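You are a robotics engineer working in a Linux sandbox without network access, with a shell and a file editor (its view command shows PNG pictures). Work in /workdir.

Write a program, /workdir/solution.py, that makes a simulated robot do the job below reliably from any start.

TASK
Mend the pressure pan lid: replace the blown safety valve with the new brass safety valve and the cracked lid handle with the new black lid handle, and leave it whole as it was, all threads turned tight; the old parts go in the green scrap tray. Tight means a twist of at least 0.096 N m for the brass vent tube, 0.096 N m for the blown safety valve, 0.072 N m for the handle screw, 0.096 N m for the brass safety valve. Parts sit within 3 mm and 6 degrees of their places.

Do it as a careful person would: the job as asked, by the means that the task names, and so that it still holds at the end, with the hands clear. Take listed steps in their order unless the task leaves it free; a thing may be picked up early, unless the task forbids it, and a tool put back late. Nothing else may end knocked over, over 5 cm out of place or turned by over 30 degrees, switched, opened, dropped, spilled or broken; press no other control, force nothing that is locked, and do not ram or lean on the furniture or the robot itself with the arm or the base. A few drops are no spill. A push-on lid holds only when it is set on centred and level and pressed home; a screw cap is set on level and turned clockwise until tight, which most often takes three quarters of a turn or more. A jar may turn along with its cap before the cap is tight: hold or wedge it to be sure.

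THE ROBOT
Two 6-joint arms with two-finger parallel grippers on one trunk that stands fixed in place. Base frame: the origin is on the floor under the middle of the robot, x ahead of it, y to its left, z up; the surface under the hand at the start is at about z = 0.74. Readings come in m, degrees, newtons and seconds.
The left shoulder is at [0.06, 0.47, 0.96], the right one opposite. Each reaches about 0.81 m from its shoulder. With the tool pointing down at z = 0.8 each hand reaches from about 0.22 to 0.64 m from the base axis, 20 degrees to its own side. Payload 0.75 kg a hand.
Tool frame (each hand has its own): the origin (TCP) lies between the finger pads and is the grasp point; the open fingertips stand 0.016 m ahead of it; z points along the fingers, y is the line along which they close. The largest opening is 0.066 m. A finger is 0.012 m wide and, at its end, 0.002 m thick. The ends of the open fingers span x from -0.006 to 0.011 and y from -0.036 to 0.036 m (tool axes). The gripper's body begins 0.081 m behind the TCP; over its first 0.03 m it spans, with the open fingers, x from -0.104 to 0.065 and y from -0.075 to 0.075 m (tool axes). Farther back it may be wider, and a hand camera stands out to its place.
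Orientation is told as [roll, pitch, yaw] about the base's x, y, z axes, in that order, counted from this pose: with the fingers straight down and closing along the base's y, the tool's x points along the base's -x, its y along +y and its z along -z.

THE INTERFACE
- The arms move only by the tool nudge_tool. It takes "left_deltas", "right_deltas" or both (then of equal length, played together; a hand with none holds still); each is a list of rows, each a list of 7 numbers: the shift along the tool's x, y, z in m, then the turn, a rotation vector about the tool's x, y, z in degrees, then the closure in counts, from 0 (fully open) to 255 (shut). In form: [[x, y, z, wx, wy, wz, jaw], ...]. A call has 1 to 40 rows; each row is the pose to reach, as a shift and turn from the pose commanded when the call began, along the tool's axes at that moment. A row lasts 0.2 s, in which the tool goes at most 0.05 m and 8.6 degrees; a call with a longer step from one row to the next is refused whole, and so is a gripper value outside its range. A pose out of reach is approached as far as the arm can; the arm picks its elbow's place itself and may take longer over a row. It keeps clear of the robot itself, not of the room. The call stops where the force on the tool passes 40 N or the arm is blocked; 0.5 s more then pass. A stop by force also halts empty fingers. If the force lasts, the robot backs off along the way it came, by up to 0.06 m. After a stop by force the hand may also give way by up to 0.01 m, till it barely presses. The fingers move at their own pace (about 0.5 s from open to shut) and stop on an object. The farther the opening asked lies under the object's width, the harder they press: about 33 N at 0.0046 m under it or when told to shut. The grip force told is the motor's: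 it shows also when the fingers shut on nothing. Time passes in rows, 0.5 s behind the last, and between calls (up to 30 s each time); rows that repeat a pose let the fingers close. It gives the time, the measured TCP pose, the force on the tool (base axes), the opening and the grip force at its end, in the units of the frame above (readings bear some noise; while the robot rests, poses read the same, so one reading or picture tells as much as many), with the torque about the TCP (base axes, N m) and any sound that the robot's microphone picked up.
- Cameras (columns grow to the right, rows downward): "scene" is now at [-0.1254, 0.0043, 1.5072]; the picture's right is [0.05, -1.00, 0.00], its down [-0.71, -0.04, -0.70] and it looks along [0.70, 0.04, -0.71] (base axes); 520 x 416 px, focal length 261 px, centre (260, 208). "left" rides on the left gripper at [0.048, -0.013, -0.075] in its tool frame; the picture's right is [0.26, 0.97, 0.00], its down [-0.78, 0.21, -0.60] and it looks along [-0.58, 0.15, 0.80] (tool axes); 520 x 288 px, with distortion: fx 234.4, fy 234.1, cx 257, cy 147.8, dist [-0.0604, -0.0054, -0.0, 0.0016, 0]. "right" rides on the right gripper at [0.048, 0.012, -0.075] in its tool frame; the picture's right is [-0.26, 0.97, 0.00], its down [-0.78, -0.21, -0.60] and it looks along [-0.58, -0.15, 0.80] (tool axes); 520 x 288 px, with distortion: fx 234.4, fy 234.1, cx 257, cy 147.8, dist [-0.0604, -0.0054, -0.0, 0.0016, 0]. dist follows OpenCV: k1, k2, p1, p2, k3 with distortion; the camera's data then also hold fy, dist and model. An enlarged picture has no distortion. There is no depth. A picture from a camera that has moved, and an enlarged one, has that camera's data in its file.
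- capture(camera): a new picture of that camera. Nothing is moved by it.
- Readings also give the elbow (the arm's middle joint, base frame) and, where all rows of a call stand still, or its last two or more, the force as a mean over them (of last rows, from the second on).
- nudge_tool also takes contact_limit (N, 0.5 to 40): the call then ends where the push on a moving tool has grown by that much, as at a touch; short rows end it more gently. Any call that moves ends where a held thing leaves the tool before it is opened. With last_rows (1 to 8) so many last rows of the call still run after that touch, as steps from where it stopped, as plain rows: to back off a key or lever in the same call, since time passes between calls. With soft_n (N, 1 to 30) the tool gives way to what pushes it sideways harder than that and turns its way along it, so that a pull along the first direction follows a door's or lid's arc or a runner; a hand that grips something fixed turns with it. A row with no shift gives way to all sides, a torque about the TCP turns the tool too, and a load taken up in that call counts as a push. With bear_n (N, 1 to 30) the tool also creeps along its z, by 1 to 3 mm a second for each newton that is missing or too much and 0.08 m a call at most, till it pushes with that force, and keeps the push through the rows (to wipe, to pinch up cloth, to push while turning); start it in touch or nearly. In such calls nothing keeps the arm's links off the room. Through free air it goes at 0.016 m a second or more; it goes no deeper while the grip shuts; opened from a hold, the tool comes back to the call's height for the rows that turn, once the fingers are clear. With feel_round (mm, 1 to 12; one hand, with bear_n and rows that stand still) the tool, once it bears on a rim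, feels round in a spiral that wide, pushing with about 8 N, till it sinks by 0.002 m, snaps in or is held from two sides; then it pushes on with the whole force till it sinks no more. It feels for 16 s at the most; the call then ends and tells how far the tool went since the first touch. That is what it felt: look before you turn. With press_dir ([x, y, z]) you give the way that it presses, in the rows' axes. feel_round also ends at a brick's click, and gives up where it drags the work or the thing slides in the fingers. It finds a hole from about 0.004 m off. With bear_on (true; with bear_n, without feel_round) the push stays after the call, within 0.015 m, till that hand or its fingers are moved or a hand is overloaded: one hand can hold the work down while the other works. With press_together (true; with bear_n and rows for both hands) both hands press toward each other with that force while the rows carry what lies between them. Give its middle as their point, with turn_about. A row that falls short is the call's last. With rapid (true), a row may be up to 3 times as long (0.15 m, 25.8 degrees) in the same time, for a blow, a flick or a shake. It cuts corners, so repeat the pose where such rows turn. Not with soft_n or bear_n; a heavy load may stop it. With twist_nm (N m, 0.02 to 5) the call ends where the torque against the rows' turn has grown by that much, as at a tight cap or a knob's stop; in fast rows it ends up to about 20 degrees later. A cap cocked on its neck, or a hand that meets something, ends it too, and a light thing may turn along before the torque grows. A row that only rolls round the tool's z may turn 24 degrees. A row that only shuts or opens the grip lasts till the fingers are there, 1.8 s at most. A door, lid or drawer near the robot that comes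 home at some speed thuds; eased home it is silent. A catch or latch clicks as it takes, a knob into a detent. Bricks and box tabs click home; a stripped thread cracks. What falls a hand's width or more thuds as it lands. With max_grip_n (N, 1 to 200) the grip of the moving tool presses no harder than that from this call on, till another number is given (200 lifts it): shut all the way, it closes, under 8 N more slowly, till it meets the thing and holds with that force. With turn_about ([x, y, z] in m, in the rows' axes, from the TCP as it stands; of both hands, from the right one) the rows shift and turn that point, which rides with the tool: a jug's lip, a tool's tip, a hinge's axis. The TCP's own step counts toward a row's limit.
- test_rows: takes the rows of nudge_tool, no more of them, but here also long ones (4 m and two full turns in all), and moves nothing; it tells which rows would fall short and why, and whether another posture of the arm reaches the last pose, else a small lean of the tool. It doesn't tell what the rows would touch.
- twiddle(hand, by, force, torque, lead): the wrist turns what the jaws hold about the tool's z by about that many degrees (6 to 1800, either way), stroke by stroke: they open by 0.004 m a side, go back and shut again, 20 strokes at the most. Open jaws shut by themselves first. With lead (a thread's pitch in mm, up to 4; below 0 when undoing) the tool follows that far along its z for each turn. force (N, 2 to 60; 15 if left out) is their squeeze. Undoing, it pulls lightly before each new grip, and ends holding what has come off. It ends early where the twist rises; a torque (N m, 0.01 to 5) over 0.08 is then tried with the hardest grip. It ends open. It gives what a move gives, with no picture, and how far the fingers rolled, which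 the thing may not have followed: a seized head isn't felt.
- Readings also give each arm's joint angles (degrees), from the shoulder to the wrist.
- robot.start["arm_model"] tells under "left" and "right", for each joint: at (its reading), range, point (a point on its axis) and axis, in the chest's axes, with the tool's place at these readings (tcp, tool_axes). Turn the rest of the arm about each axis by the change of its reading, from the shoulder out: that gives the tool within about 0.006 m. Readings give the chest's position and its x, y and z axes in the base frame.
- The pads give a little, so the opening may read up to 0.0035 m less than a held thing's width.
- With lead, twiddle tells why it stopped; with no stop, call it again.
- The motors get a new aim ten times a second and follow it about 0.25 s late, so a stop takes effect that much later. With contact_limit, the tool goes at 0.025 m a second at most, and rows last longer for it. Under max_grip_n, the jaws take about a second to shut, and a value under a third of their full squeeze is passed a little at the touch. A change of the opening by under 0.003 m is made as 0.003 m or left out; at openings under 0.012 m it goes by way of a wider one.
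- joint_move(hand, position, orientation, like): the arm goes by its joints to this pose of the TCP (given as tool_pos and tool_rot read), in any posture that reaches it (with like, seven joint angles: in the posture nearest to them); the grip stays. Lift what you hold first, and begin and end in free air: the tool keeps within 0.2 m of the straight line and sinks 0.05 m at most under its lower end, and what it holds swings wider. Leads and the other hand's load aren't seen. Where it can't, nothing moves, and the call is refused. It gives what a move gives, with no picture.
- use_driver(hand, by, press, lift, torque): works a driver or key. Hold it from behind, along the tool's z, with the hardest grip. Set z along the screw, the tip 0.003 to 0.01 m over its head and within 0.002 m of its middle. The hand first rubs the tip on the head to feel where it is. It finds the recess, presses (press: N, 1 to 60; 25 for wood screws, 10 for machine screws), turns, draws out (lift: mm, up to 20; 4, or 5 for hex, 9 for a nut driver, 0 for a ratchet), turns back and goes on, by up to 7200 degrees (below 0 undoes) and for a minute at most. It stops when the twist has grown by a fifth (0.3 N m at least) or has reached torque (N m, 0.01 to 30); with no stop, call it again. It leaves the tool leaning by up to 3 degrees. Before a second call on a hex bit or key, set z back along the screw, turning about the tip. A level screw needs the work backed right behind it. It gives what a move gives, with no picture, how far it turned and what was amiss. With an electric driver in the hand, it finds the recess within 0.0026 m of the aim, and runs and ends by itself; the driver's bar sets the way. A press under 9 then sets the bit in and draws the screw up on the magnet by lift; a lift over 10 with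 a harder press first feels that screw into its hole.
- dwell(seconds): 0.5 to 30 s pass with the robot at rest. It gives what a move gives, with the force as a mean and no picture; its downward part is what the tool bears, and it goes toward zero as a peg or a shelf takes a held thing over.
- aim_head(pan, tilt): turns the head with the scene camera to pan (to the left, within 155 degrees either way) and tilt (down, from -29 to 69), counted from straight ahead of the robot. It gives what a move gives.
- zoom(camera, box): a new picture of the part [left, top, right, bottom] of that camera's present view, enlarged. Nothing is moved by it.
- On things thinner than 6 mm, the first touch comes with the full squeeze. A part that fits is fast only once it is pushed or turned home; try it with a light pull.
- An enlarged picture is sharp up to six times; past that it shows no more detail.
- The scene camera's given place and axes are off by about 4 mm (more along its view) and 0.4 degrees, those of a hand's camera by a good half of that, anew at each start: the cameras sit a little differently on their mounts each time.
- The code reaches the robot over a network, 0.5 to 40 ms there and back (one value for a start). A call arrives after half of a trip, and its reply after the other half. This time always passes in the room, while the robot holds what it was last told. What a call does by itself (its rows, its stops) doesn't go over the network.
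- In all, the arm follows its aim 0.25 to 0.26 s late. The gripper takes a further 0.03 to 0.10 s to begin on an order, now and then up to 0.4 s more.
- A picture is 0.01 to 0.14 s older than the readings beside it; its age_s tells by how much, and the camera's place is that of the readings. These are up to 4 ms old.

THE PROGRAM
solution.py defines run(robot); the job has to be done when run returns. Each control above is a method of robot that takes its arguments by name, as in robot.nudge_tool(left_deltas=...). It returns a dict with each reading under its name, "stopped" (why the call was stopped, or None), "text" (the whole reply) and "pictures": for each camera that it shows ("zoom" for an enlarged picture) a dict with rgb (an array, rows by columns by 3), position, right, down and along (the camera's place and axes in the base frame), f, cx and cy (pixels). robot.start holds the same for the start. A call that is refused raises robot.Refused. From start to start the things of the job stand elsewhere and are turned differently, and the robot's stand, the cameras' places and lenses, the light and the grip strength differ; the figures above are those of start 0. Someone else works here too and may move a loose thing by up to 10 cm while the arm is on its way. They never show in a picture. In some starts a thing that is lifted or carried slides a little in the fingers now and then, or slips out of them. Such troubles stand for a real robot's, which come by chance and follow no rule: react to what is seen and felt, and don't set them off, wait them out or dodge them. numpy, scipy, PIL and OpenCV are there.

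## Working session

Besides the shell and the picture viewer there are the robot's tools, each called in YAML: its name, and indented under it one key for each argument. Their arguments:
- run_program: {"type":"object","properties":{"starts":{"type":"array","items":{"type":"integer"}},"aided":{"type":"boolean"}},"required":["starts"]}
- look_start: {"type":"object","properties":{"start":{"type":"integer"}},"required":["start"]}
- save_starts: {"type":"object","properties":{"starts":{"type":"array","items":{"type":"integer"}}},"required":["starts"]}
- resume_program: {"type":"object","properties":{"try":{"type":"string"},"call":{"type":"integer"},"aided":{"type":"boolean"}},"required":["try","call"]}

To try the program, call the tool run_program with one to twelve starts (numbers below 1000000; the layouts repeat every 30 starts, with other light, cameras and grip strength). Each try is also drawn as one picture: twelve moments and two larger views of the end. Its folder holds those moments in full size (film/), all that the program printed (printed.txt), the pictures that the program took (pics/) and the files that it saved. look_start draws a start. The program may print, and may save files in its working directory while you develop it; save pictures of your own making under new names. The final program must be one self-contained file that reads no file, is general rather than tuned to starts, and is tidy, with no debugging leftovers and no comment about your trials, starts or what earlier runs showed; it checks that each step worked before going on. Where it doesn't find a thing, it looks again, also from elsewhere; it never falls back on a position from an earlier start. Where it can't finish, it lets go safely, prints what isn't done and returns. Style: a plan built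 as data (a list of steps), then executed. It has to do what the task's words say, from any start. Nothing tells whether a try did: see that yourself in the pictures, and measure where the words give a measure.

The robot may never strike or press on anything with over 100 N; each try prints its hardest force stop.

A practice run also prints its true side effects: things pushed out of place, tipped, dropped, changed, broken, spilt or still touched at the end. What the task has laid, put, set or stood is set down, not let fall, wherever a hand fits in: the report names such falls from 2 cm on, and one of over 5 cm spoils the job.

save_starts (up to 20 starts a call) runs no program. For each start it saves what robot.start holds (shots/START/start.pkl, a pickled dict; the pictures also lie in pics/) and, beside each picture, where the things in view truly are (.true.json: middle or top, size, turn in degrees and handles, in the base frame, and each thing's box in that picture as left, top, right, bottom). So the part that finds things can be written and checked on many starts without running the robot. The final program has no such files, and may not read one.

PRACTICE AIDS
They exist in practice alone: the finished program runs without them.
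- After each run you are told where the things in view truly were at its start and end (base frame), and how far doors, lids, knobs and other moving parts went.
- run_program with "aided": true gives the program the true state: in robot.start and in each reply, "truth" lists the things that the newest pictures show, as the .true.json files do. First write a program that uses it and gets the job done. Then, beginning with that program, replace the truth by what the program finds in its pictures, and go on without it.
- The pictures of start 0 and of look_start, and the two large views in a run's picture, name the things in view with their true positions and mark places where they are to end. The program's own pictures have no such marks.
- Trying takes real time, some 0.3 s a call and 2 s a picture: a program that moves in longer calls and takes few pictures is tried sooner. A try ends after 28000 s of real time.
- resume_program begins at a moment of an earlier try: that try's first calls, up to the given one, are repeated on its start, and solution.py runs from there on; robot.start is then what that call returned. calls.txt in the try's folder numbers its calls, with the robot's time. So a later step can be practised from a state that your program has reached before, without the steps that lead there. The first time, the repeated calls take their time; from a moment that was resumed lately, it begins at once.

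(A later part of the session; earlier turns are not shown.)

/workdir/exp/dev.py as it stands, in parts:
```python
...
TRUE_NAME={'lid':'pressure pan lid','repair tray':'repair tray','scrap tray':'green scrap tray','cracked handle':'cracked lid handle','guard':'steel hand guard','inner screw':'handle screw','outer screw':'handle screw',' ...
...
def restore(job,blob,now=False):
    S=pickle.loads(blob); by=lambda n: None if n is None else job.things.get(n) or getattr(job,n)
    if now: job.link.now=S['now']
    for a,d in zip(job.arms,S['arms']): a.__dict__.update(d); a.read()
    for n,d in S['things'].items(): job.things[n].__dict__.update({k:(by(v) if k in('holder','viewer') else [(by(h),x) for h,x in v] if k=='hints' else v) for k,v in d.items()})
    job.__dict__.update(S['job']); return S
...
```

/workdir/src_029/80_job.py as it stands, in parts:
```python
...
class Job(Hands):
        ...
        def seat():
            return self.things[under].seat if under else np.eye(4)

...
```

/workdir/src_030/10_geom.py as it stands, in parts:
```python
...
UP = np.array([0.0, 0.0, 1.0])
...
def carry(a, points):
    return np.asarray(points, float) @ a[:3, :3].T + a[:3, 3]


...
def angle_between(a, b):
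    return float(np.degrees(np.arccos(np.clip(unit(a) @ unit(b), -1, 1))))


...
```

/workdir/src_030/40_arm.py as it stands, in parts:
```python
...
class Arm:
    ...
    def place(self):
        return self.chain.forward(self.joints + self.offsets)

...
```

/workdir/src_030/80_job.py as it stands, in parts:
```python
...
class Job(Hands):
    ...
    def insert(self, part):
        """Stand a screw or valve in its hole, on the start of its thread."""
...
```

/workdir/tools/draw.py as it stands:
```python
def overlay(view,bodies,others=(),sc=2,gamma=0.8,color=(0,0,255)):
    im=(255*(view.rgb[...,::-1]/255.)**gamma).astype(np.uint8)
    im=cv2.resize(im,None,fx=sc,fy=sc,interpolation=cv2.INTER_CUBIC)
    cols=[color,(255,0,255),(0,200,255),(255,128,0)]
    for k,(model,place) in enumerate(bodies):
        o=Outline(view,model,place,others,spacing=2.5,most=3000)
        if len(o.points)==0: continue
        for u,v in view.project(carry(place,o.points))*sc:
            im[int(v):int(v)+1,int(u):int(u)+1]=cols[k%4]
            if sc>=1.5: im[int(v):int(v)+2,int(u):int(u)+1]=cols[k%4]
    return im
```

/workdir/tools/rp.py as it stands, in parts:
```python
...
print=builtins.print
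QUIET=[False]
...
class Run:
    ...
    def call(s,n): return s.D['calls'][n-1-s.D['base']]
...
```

View /workdir/view/v1.png

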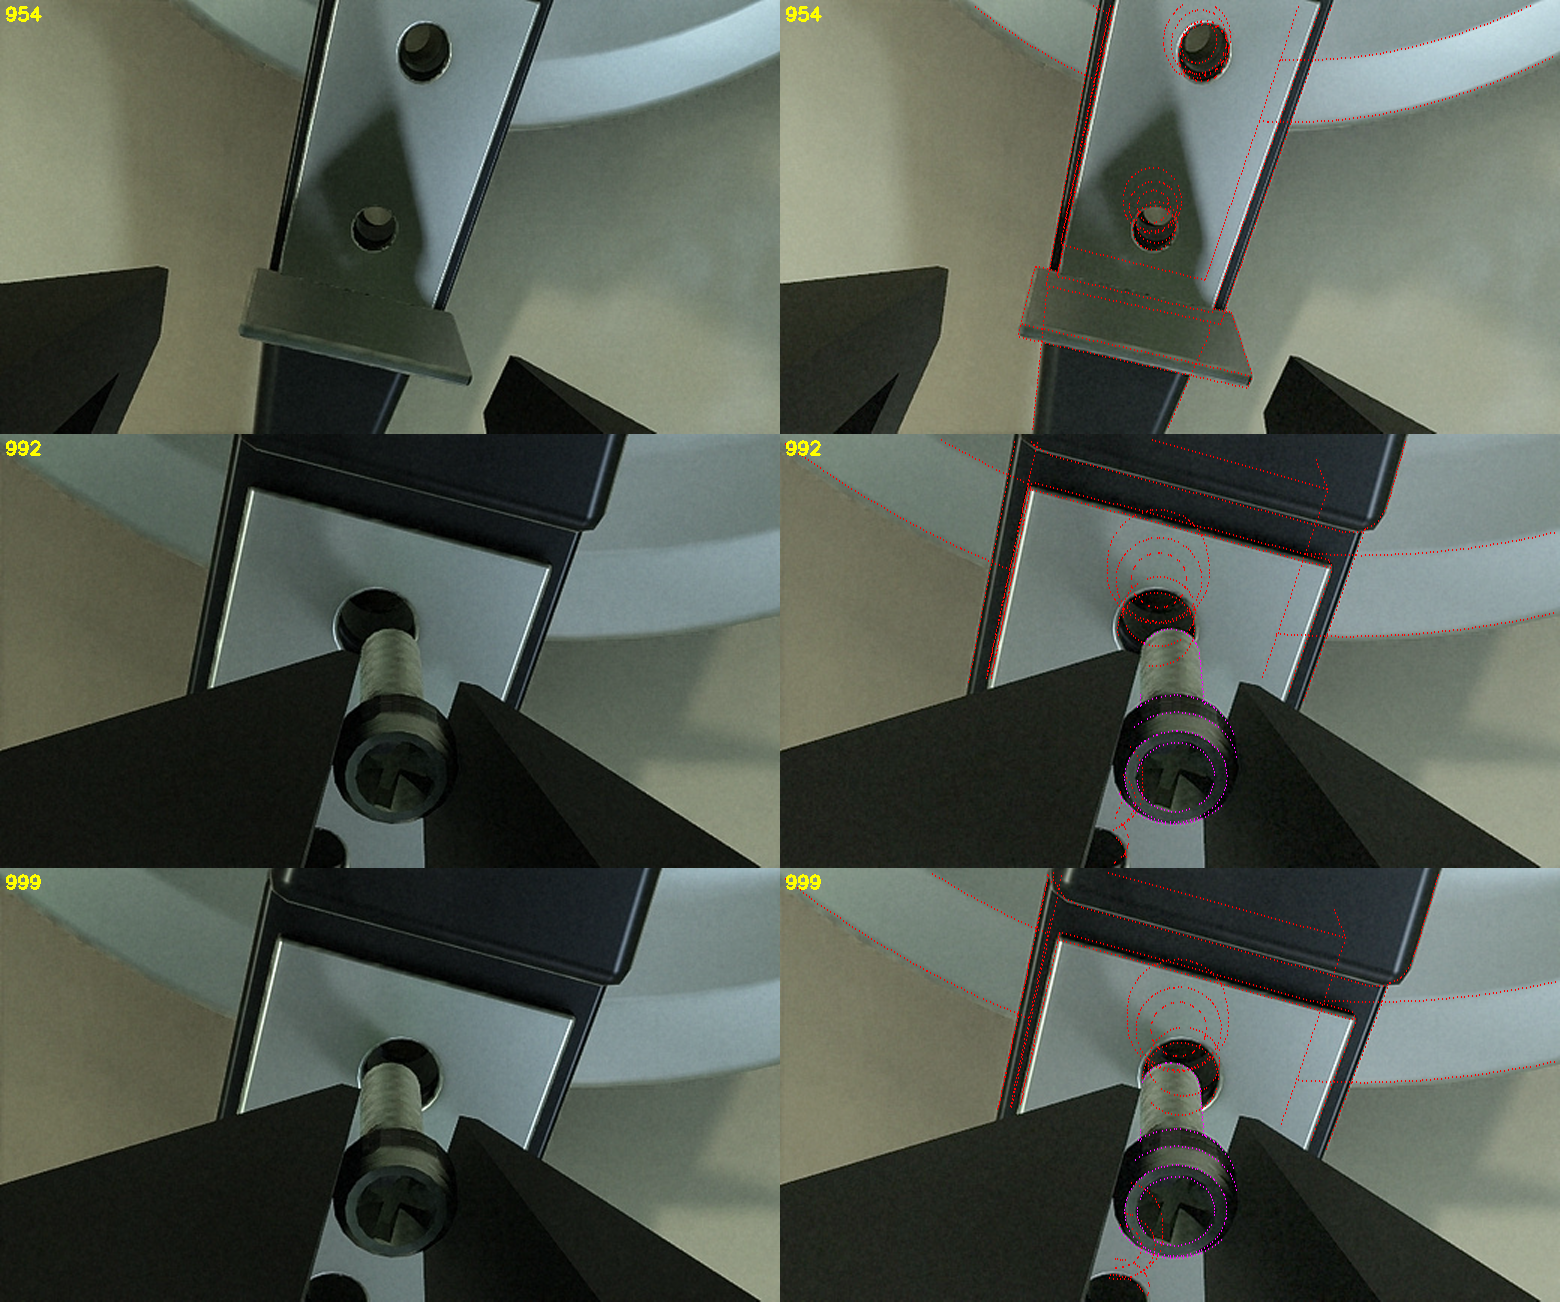

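```bash
cd /workdir && cat > /tmp/w/s1.py <<'EOF'
import sys; sys.path.insert(0,'/workdir/tools')
from rp import *
import re
QUIET[0]=True
for name in sorted(os.listdir('/workdir/runs')):
    if not name.startswith('030'): continue
    R=Run(name); J=R.job; cur=None; out=[]
    for l in R.looks:
        if l['f']!='refit' or 'after' not in l: continue
        restore(J,l['state'],True); t=J.things[l['thing']]
        if t.holder not in J.arms: cur=None; continue
        first=t.seat.copy(); restore(J,l['after'],True)
        if cur is None: cur=dict(n=l['n'],name=t.name,first=first,err=[]); out.append(cur)
        tr=[x for x in R.call(l['n'])['reply'].get('truth',[]) if x['name']==TRUE_NAME[t.name] and 'centre' in x]
        pts=carry(t.place,np.vstack([p.points for p in t.kind.model])); mid=(pts.min(0)+pts.max(0))/2
        cur['last']=t.seat.copy()
        if tr and angle_between(t.place[:3,2],UP)<8:
            x=min(tr,key=lambda x:np.linalg.norm(np.array(x['centre'])-mid)); p0=carry(t.holder.place@cur['first'],t.kind.middle); p1=carry(t.place,t.kind.middle)
            if np.linalg.norm(np.array(x['centre'])-mid)<0.02: cur['err'].append(((p0[2]-x['centre'][2])*1e3,(p1[2]-x['centre'][2])*1e3))
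    print(name[4:],' | '.join('%s %.1f>%.1f'%(c['name'][0]+c['name'].split()[-1][0],*np.mean(c['err'][1:],0)) for c in out if len(c['err'])>2 and 'handle' not in c['name']))
EOF
python3 /tmp/w/s1.py
```

```text
start16 is 1.5>2.1 | os 1.9>2.6 | nv 0.3>1.3 | gg -0.1>1.2 | is 0.8>2.1 | gg -1.1>-0.2
start30 is 1.0>1.2
start31 is 1.6>2.1 | os 1.8>2.2 | nv 2.5>2.3
start32 is 0.6>1.5 | os 0.6>0.6 | nv 2.7>1.0 | gg -0.7>-0.3 | is 0.2>1.4 | os -1.4>0.9
start33 is 0.9>0.9 | os -0.1>0.7 | gg -1.8>-0.9 | is -1.3>-0.3 | os -0.9>0.1
start34 is 1.5>1.9 | os 1.5>2.7 | nv 0.0>1.4 | nv 1.1>1.5 | gg 0.5>1.1 | is 1.0>2.1 | os 0.5>1.9 | os 0.5>2.2
start37 is 1.2>1.5 | os 0.7>1.1 | nv 0.1>0.2 | gg 1.0>1.0 | is -0.0>1.3 | gg -0.1>0.6 | is 0.6>1.6 | os 0.2>1.6
start41 is 1.1>1.2 | os 1.0>1.3 | nv 2.6>1.5
start42 is 0.9>1.1 | os 0.7>1.2
start47 is 1.7>2.0 | os 1.1>1.8
start48 is 0.9>1.3 | os 1.0>1.3 | nv 0.1>-0.2
start8 is 0.7>0.8 | os 0.5>1.0 | nv 1.4>0.5 | gg -0.1>0.3 | is -0.4>0.4 | os 0.0>1.0
```

```bash
cd /workdir; wc src/*.py; cat src/10_geom.py src/20_vision.py
```

```text
   207    939   7494 src/10_geom.py
   262   1960  14986 src/20_vision.py
    71    700   4479 src/30_models.py
   394   2291  19260 src/40_arm.py
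   131    936   6561 src/50_things.py
   221   1584  12797 src/60_bench.py
   174   1285  10752 src/65_find.py
   370   2312  19563 src/70_handling.py
   276   1602  13497 src/80_job.py
    63    320   2739 src/90_plan.py
  2169  13929 112128 total
from collections import Counter, namedtuple
from contextlib import suppress
from copy import copy
from itertools import product
from operator import attrgetter

import cv2
import numpy as np
from scipy.linalg import block_diag
from scipy.spatial import ConvexHull
from scipy.spatial.transform import Rotation

MM = 0.001
TABLE = 0.74
UP = np.array([0.0, 0.0, 1.0])
DOWNWARD = np.diag([-1.0, 1.0, -1.0])


# ---------------------------------------------------------------- poses (4 x 4 matrices)

def turn(degrees):
    """Rotation matrix of a rotation vector in degrees."""
    return cv2.Rodrigues(np.radians(np.asarray(degrees, float)))[0]


def turn_of(rot):
    """Rotation vector in degrees of a rotation matrix."""
    axis = np.array([rot[2, 1] - rot[1, 2], rot[0, 2] - rot[2, 0], rot[1, 0] - rot[0, 1]]) / 2
    sine, cosine = np.sqrt(axis @ axis), (np.trace(rot) - 1) / 2
    if sine < 1e-6 and cosine < 0:
        return Rotation.from_matrix(rot).as_rotvec(degrees=True)
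    return axis * np.degrees(np.arctan2(sine, cosine) / sine if sine > 0 else 1.0)


def pose(pos=(0, 0, 0), rot=None):
    out = np.eye(4)
    out[:3, 3] = pos
    if rot is not None:
        out[:3, :3] = rot
    return out


def shift(x=0.0, y=0.0, z=0.0):
    return pose((x, y, z))


def spin(degrees):
    return pose(rot=turn((0, 0, degrees)))


def flat(x, y, z, yaw):
    return pose((x, y, z), turn((0, 0, yaw)))


def inv(a):
    return pose(-a[:3, :3].T @ a[:3, 3], a[:3, :3].T)


def carry(a, points):
    return np.asarray(points, float) @ a[:3, :3].T + a[:3, 3]


def yaw_of(a):
    return float(np.degrees(np.arctan2(a[1, 0], a[0, 0])))


def wrap(degrees, period=360.0):
    return (degrees + period / 2) % period - period / 2


def unit(v):
    v = np.asarray(v, float)
    return v / np.maximum(np.linalg.norm(v, axis=-1, keepdims=True), 1e-12)


def angle_between(a, b):
    return float(np.degrees(np.arccos(np.clip(unit(a) @ unit(b), -1, 1))))


def align(a, b):
    """The least rotation that takes direction a to direction b."""
    axis = np.cross(unit(a), unit(b))
    if np.linalg.norm(axis) < 1e-9:
        axis = np.cross(unit(a), (0.6, 0.8, 0.01))
    return turn(unit(axis) * angle_between(a, b))


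def twist(step, about):
    """The motion of a shift (m) and a turn (degrees) about a point."""
    rot = turn(step[3:])
    return pose(about - rot @ about + step[:3], rot)


def twist_of(motion, about):
    return np.r_[carry(motion, about) - about, turn_of(motion[:3, :3])]


# ---------------------------------------------------------------- shapes (given in mm)

class Solid:
    """A convex body. Its outline counts as an edge, and so does every fold sharper than `fold`.
    One without weight isn't looked for; one that doesn't block is hollow."""

    def __init__(self, points, fold=28.0, weight=1.0, blocks=True):
        self.points = np.asarray(points, float) * MM
        self.weight, self.blocks = weight, blocks
        hull = ConvexHull(self.points)
        face, corner = np.nonzero(hull.neighbors > np.arange(len(hull.neighbors))[:, None])
        other = hull.neighbors[face, corner]
        normals = hull.equations[:, :3]
        bend = np.degrees(np.arccos(np.clip((normals[face] * normals[other]).sum(1), -1, 1)))
        real = bend > 0.05
        face, corner, other = face[real], corner[real], other[real]
        self.starts = self.points[hull.simplices[face, (corner + 1) % 3]]
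        self.ends = self.points[hull.simplices[face, (corner + 2) % 3]]
        self.sides = hull.equations[face], hull.equations[other]
        self.sharp = bend[real] > fold
        self.planes = hull.equations[np.unique(hull.equations.round(6), axis=0, return_index=True)[1]]
        self.middle = (self.points.min(0) + self.points.max(0)) / 2
        self.radius = np.linalg.norm(self.points - self.middle, axis=1).max()

    def moved(self, by):
        other, back = copy(self), inv(by)
        for name in ("points", "starts", "ends", "middle"):
            setattr(other, name, carry(by, getattr(self, name)))
        other.sides, other.planes = [side @ back for side in self.sides], self.planes @ back
        return other

    def edges(self, eye):
        first, second = (side[:, :3] @ eye + side[:, 3] > 0 for side in self.sides)
        seen = (first != second) | (first & self.sharp)
        return self.starts[seen], self.ends[seen]

    def hides(self, eye, points, margin):
        rays = points - eye
        way = unit(rays)
        near = np.linalg.norm(np.cross(way, self.middle - eye), axis=1) < self.radius + abs(margin)
        out = np.zeros(len(points), bool)
        if near.any():
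            slope = rays[near] @ self.planes[:, :3].T
            slope[np.abs(slope) < 1e-12] = 1e-12
            at = -(self.planes[:, :3] @ eye + self.planes[:, 3] - margin) / slope
            enter = np.where(slope < 0, at, 0.0).max(1)
            out[near] = enter < np.where(slope > 0, at, 1.0).min(1)
        return out

    def depth(self, points):
        """How far each point lies outside (at least), or inside where negative."""
        return (points @ self.planes[:, :3].T + self.planes[:, 3]).max(1)


class Ring:
    """A circle drawn on a surface that faces up, such as the rim of a hole."""

    blocks = False

    def __init__(self, x, y, z, radius, weight=1.0):
        self.points = np.array(circle(radius, z, x, y, 64)) * MM
        self.normal, self.weight = UP, weight

    def moved(self, by):
        other = copy(self)
        other.points, other.normal = carry(by, self.points), by[:3, :3] @ self.normal
        return other

    def edges(self, eye):
        keep = slice(None) if (eye - self.points[0]) @ self.normal > 0 else slice(0)
        return self.points[keep], np.roll(self.points, 1, 0)[keep]


def circle(radius, z, x=0.0, y=0.0, n=48):
    return [(x + radius * np.cos(a), y + radius * np.sin(a), z) for a in np.arange(n) * 2 * np.pi / n]


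def lathe(profile, x=0.0, y=0.0, n=48, **options):
    return Solid([p for radius, z in profile for p in circle(radius, z, x, y, n)], **options)


def box(x0, x1, half_y, z0, z1, y=0.0, **options):
    return Solid([(x, y + side, z) for x in (x0, x1) for side in (-half_y, half_y) for z in (z0, z1)], **options)


def rounded(corners, radius, **options):
    """The hull of balls round the given points: only its outline shows."""
    ball = [(radius * np.cos(e) * np.cos(a), radius * np.cos(e) * np.sin(a), radius * np.sin(e))
            for e in np.radians(np.arange(-90, 91, 30)) for a in np.radians(np.arange(0, 360, 30))]
    return Solid((np.array(corners, float)[:, None] + ball).reshape(-1, 3), fold=180.0, **options)


def moved(model, by):
    return [part.moved(by) for part in model]


def samples(model, step):
    """Points along the edges of a model, about a step apart."""
    points = np.vstack([np.linspace(a, b, int(np.linalg.norm(b - a) / step * 2) + 2)
                        for part in model if part.blocks for a, b in zip(part.starts, part.ends)])
    return points[np.unique((points / step).round(), axis=0, return_index=True)[1]]


def clearance(solids, points, most):
    """How far the points stay from the solids and the table, up to `most`."""
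    least, low, high = min(most, points[:, 2].min() - TABLE), points.min(0) - most, points.max(0) + most
    for solid in solids:
        if (solid.middle + solid.radius > low).all() and (solid.middle - solid.radius < high).all():
            least = min(least, solid.depth(points).min())
    return least


# ---------------------------------------------------------------- pictures and edge fitting

GOOD, FAIR = 0.55, 0.35
score_of, cost_of = attrgetter("score"), attrgetter("cost")


class View:
    """One picture with the pose of its camera in the frame that the models are placed in."""

    def __init__(self, picture, camera=None):
        self.rgb = np.asarray(picture["rgb"])
        self.height, self.width = self.rgb.shape[:2]
        axes = np.array([picture["right"], picture["down"], picture["along"]], float).T
        u, _, v = np.linalg.svd(axes)
        self.camera = pose(picture["position"], u @ v) if camera is None else camera
        self.focal = np.array([picture["f"], picture.get("fy") or picture["f"]], float)
        self.centre = np.array([picture["cx"], picture["cy"]], float)
        dist = picture.get("dist")
        self.dist = np.zeros(5) if dist is None else np.asarray(dist, float)
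        self.smooth = cv2.GaussianBlur(self.rgb.astype(np.float32), (0, 0), 0.8)

    @property
    def eye(self):
        return self.camera[:3, 3]

    def bend(self, xy):
        k1, k2, p1, p2, k3 = self.dist
        x, y = xy[..., 0], xy[..., 1]
        r2 = np.minimum(x * x + y * y, 3.0)
        gain = 1 + r2 * (k1 + r2 * (k2 + r2 * k3))
        return np.stack([x * gain + 2 * p1 * x * y + p2 * (r2 + 2 * x * x),
                         y * gain + p1 * (r2 + 2 * y * y) + 2 * p2 * x * y], -1)

    def project(self, points):
        local = (np.asarray(points, float) - self.eye) @ self.camera[:3, :3]
        return self.bend(local[..., :2] / np.maximum(local[..., 2:], 1e-4)) * self.focal + self.centre

    def rays(self, pixels):
        seen = (np.asarray(pixels, float) - self.centre) / self.focal
        xy = seen.copy()
        for _ in range(8):
            xy += seen - self.bend(xy)
        return np.concatenate([xy, np.ones_like(xy[..., :1])], -1) @ self.camera[:3, :3].T

    def at_height(self, pixels, z):
        rays = self.rays(pixels)
        return self.eye + rays * (z - self.eye[2]) / np.minimum(rays[..., 2:], -1e-6)

    def scale(self, point):
        """Pixels per metre at a point."""
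        return self.focal[0] / max((point - self.eye) @ self.camera[:3, 2], 0.01)

    def inside(self, pixels, margin=0.0):
        return ((pixels > margin) & (pixels < np.array([self.width, self.height]) - margin)).all(-1)

    def from_above(self, middle, half, grain):
        """The same picture as a camera here that looks straight down shows it, round a point."""
        focal, size = (self.eye[2] - middle[2]) / grain, int(2 * half / grain)
        centre = size / 2 + (middle - self.eye)[[1, 0]] / grain
        data = dict(position=self.eye, right=(0, -1, 0), down=(-1, 0, 0), along=-UP, f=focal, cx=centre[0], cy=centre[1])
        grid = np.stack(np.meshgrid(np.arange(size), np.arange(size)), -1) + 0.5
        points = View(dict(data, rgb=self.rgb)).at_height(grid, middle[2])
        return View(dict(data, rgb=self.read(self.rgb, self.project(points))))

    def read(self, image, pixels):
        where = (np.asarray(pixels) - 0.5).astype(np.float32)
        return cv2.remap(image, where[..., 0], where[..., 1], cv2.INTER_LINEAR, borderMode=cv2.BORDER_REPLICATE)


class Outline:
    """Points on those edges of a placed model that a view shows, in the model's frame."""

    def __init__(self, view, model, place, others=(), spacing=4.0, most=700):
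        eye = carry(inv(place), view.eye)
        starts, ends, weights = [], [], []
        for part in model:
            if part.weight > 0:
                a, b = part.edges(eye)
                starts.append(a), ends.append(b), weights.append(np.full(len(a), part.weight))
        starts, ends, weights = (np.concatenate(x) for x in (starts, ends, weights))
        a, b = view.project(carry(place, starts)), view.project(carry(place, ends))
        size = np.array([view.width, view.height])
        outside = (np.maximum(a, b) < 0).any(1) | (np.minimum(a, b) > size).any(1)
        lengths = np.where(outside, 0.0, np.minimum(np.linalg.norm(b - a, axis=1), 2000.0))
        total = np.cumsum(lengths)
        marks = np.arange(0.5, total[-1] if len(total) else 0.0, max(spacing, lengths.sum() / (2 * most)))
        edge = np.searchsorted(total, marks)
        along = (1 - (total[edge] - marks) / lengths[edge])[:, None]
        points = starts[edge] + along * (ends - starts)[edge]
        keep = view.inside(view.project(carry(place, points)), 3)
        keep &= ~hidden(view.eye, carry(place, points), [(model, place)], -0.12 * MM)
        for other, where, margin in others:
            keep &= ~hidden(view.eye, carry(place, points), [(other, where)], margin)
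        self.view = view
        self.points, self.weights = points[keep], weights[edge][keep]
        self.tangents = unit((ends - starts)[edge][keep])

    def in_picture(self, place):
        pixels = self.view.project(carry(place, self.points))
        along = unit(self.view.project(carry(place, self.points + 1e-4 * self.tangents)) - pixels)
        return pixels, along, along[:, ::-1] * (1, -1)

    def match(self, place, spread):
        """For each point the likeliest edge near it: where it is, its normal and how clear it is."""
        reach = int(np.clip(2.5 * spread, 3, 40)) + 2
        pixels, along, across = self.in_picture(place)
        line = pixels[:, None] + across[:, None] * np.arange(-reach - 1, reach + 2)[:, None]
        colour = sum(self.view.read(self.view.smooth, line + step * along[:, None]) for step in (-1.5, 0, 1.5)) / 3
        strength, steep = (np.sqrt(((x[:, 2:] - x[:, :-2]) ** 2).mean(2)) for x in (tone_of(colour), colour))
        strength *= self.view.inside(line[:, 1:-1], 1)
        mid, before, after = strength[:, 3:-3], strength[:, 2:-4], strength[:, 4:-2]
        clear = np.clip(mid - 0.025, 0, None) / (mid + 0.06) * (mid >= before) * (mid > after)
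        best = (clear * np.exp(-0.5 * (np.arange(3 - reach, reach - 2) / spread) ** 2)).argmax(1)
        rows, top = np.arange(len(pixels)), best + 3
        for _ in range(2):
            top = top - 1 + np.stack([steep[rows, top + k] for k in (-1, 0, 1)]).argmax(0)
        before, mid, after = (steep[rows, top + k] for k in (-1, 0, 1))
        offsets = top - reach + np.clip(0.5 * (after - before) / np.maximum(2 * mid - before - after, 1e-6), -0.5, 0.5)
        return pixels + across * offsets[:, None], across, clear[rows, best]


def tone_of(colour):
    return np.log(colour + 22)


def hidden(eye, points, bodies, margin):
    out = np.zeros(len(points), bool)
    for model, place in bodies:
        back = inv(place)
        local_eye, local = carry(back, eye), carry(back, points)
        for part in model:
            if part.blocks and len(points):
                out |= part.hides(local_eye, local, margin)
    return out


Rider = namedtuple("Rider", "model seat expected doubt about")
Fit = namedtuple("Fit", "place score count doubt seats", defaults=(0.0, 0, None, ()))


def doubts(shift_by, turn_by, axes=np.eye(3)):
    """The covariance of a place that is unsure along (m) and round (degrees) three axes."""
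    both = np.kron(np.eye(2), axes)
    return both @ np.diag(np.r_[np.broadcast_to(shift_by, 3), np.broadcast_to(turn_by, 3)] ** 2 + 1e-12) @ both.T


def fit(views, model, place, doubt, about=(0, 0, 0), others=(), start=2.0 * MM, expected=None, riders=()):
    """Slide a model onto its edges, and with it the `riders` that have some play on it. `doubt` is how far it
    may stray from `expected`, along and round its own axes at the point `about`; `start` is how far off its
    edges may be at first. The score is the share of the edges that the pictures confirm."""
    bodies = [Rider(model, place, place if expected is None else expected, doubt, np.asarray(about, float)), *riders]
    seats, slack = [body.seat for body in bodies], np.linalg.cholesky(block_diag(*(body.doubt for body in bodies)))
    for step, share in enumerate((1, 1, 0.7, 0.5, 0.35, 0.25, 0.15, 0.1, 0.05, 0, 0)):
        places = [seats[0]] + [seats[0] @ seat for seat in seats[1:]]
        if step % 4 == 0:
            near = [(body.model, where, 0.0) for body, where in zip(bodies, places)]
            outlines = [(k, Outline(view, body.model or view.model, places[k], [*others, *near[:k], *near[k + 1:]]))
                        for view in views for k, body in enumerate(bodies)]
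            outlines = [(k, outline) for k, outline in outlines if len(outline.points) > 3]
        if not outlines:
            return Fit(place)
        rows = []
        for k, outline in outlines:
            view, points = outline.view, carry(places[k], outline.points)
            scale, pixels = view.scale(carry(places[0], about)), view.project(points)
            spread = max(share * start * scale, 1.0, 0.2 * MM * scale)
            goal, across, clear = outline.match(places[k], spread)
            pull = ((view.project(points + 1e-5 * np.eye(3)[:, None]) - pixels) * across).sum(2).T / 1e-5
            slope = np.zeros((len(points), len(bodies), 2, 3))
            for j in {0, k}:
                lever = points - carry(places[j], bodies[j].about)
                slope[:, j] = np.stack([pull, np.radians(np.cross(lever, pull))], 1) @ places[j][:3, :3]
            worth = min(0.15, 50 / sum(len(other.points) for _, other in outlines if other.view is view))
            rows.append((slope.reshape(len(points), -1), ((goal - pixels) * across).sum(1), clear * outline.weights,
                         outline.weights, np.full(len(points), spread), np.full(len(points), worth)))
        slope, miss, weight, full, spread, worth = (np.concatenate(column) for column in zip(*rows))
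        strayed = np.concatenate([twist_of(inv(body.expected) @ seat, body.about) for body, seat in zip(bodies, seats)])
        move, scaled = np.zeros(len(slack)), slope @ slack
        for _ in range(4):
            trust = worth * weight / (spread ** 2 * 0.5 + (miss - slope @ move) ** 2)
            left = np.linalg.inv(scaled.T @ (scaled * trust[:, None]) + np.eye(len(slack)))
            move = slack @ left @ (scaled.T @ (trust * miss) - np.linalg.solve(slack, strayed))
        seats = [seat @ twist(part, body.about) for body, seat, part in zip(bodies, seats, move.reshape(-1, 6))]
    score = (np.minimum(weight * 2, full) * (np.abs(miss - slope @ move) < 1.2 * spread)).sum() / full.sum()
    return Fit(seats[0], float(score), len(miss), (slack @ left @ slack.T)[:6, :6], seats[1:])


def responses(view, shrink):
    """For eight directions, how clearly an edge runs across each at every pixel of the shrunk picture."""
    small = cv2.resize(tone_of(view.smooth), None, fx=1 / shrink, fy=1 / shrink, interpolation=cv2.INTER_AREA)
    gx, gy = (cv2.Sobel(small, cv2.CV_32F, dx, 1 - dx) / 4 for dx in (1, 0))
    xx, xy, yy = (gx * gx).mean(2), (gx * gy).mean(2), (gy * gy).mean(2)
    strength = np.sqrt(xx + yy)
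    clear = np.clip(strength - 0.02, 0, None) / (strength + 0.07)
    maps = []
    for a in np.arange(8) * np.pi / 8:
        share = (xx * np.cos(a) ** 2 + xy * np.sin(2 * a) + yy * np.sin(a) ** 2) / (xx + yy + 1e-9)
        maps.append((clear * (share ** 3 - 0.3)).astype(np.float32))
    return maps


def seek(view, model, places, reach, about=(0, 0, 0), others=(), grain=0.8 * MM, keep=3, level=False, apart=0.0):
    """Slide the outline of each trial place across the picture by up to `reach`, at its distance or else
    `level`. Gives the best scores with their places, which lie `apart` from each other or stem from different trials."""
    scale = view.scale(carry(places[0], about))
    shrink = max(1, int(round(grain * scale)))
    span = int(np.ceil(reach * scale / shrink))
    maps = [np.pad(m, span + 1) for m in responses(view, shrink)]
    found, blot = [], max(2, int(apart * scale / shrink))
    for place in places:
        outline = Outline(view, model, place, others, spacing=max(3.0, 1.5 * shrink), most=250)
        if len(outline.points) < 8:
            continue
        pixels, _, across = outline.in_picture(place)
        bins = np.round(np.arctan2(across[:, 1], across[:, 0]) * 8 / np.pi).astype(int) % 8
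        total = np.zeros((2 * span + 1,) * 2, np.float32)
        for (u, v), k, weight in zip((pixels / shrink).astype(int) + 1, bins, outline.weights):
            total += weight * maps[k][v:v + 2 * span + 1, u:u + 2 * span + 1]
        total /= outline.weights.sum()
        for _ in range(keep if apart or len(places) < 12 else 1):
            v, u = np.unravel_index(total.argmax(), total.shape)
            point = carry(place, about)
            pixel = view.project(point) + (np.array([u, v]) - span) * shrink
            there = (view.at_height(pixel, point[2]) if level
                     else view.eye + view.rays(pixel) * view.focal[0] / view.scale(point))
            found.append((float(total[v, u]), pose(there - point) @ place))
            total[max(v - blot, 0):v + blot + 1, max(u - blot, 0):u + blot + 1] = -1
    best = []
    for score, place in sorted(found, key=lambda f: -f[0]):
        if len(best) < keep and all(np.linalg.norm(carry(place, about) - carry(other, about)) >= apart for _, other in best):
            best.append((score, place))
    return best


def find(views, model, place, doubt, about, others, riders=()):
    """Seek a model as far round a place as the doubt allows, then fit it."""
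    spread, whole = np.sqrt(np.diag(doubt)), model + [part for rider in riders for part in moved(rider.model, rider.seat)]
    reach = max(min(3 * spread[:3].max(), 35 * MM), 2 * spread[:3].max(), 3 * MM)
    shown = views[0].height / views[0].scale(carry(place, about))
    size = min(max(np.abs(part.points - about).max() for part in whole), shown / 2)
    grain = max(reach / 14, np.radians(spread[3:].max()) * size / 12, 0.3 * MM)
    pitch = np.degrees(2.5 * grain / size)
    turns = np.array(list(product(*(range(-steps, steps + 1) for steps in (2.5 * spread[3:] / pitch).astype(int)))))
    turns = turns if len(turns) < 150 else turns[np.count_nonzero(turns, axis=1) < 2]
    trials = [place @ twist(np.r_[0, 0, 0, pitch * steps], about) for steps in turns]
    peaks = [start for _, start in seek(views[0], whole, trials, reach, about, others, grain, keep=2)]
    starts = [(start, 4 * grain) for start in [place] + peaks[:1]] + [(start, 1.7 * grain) for start in peaks]
    return max((fit(views, model, start, doubt, about, others, min(off, 0.15 * size), place, riders) for start, off in starts),
               key=score_of)


def find_any(views, model, place, guesses, about, others, riders=()):
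    """`find` with ever wider doubts, till the fit is good. Gives the best fit and which doubt led to it."""
    fits = []
    for doubt in guesses:
        fits.append(find(views, model, place, doubt, about, others, riders))
        if fits[-1].score > GOOD:
            break
    which = int(np.argmax([seen.score - 0.04 * k for k, seen in enumerate(fits)]))
    return fits[which], which
```

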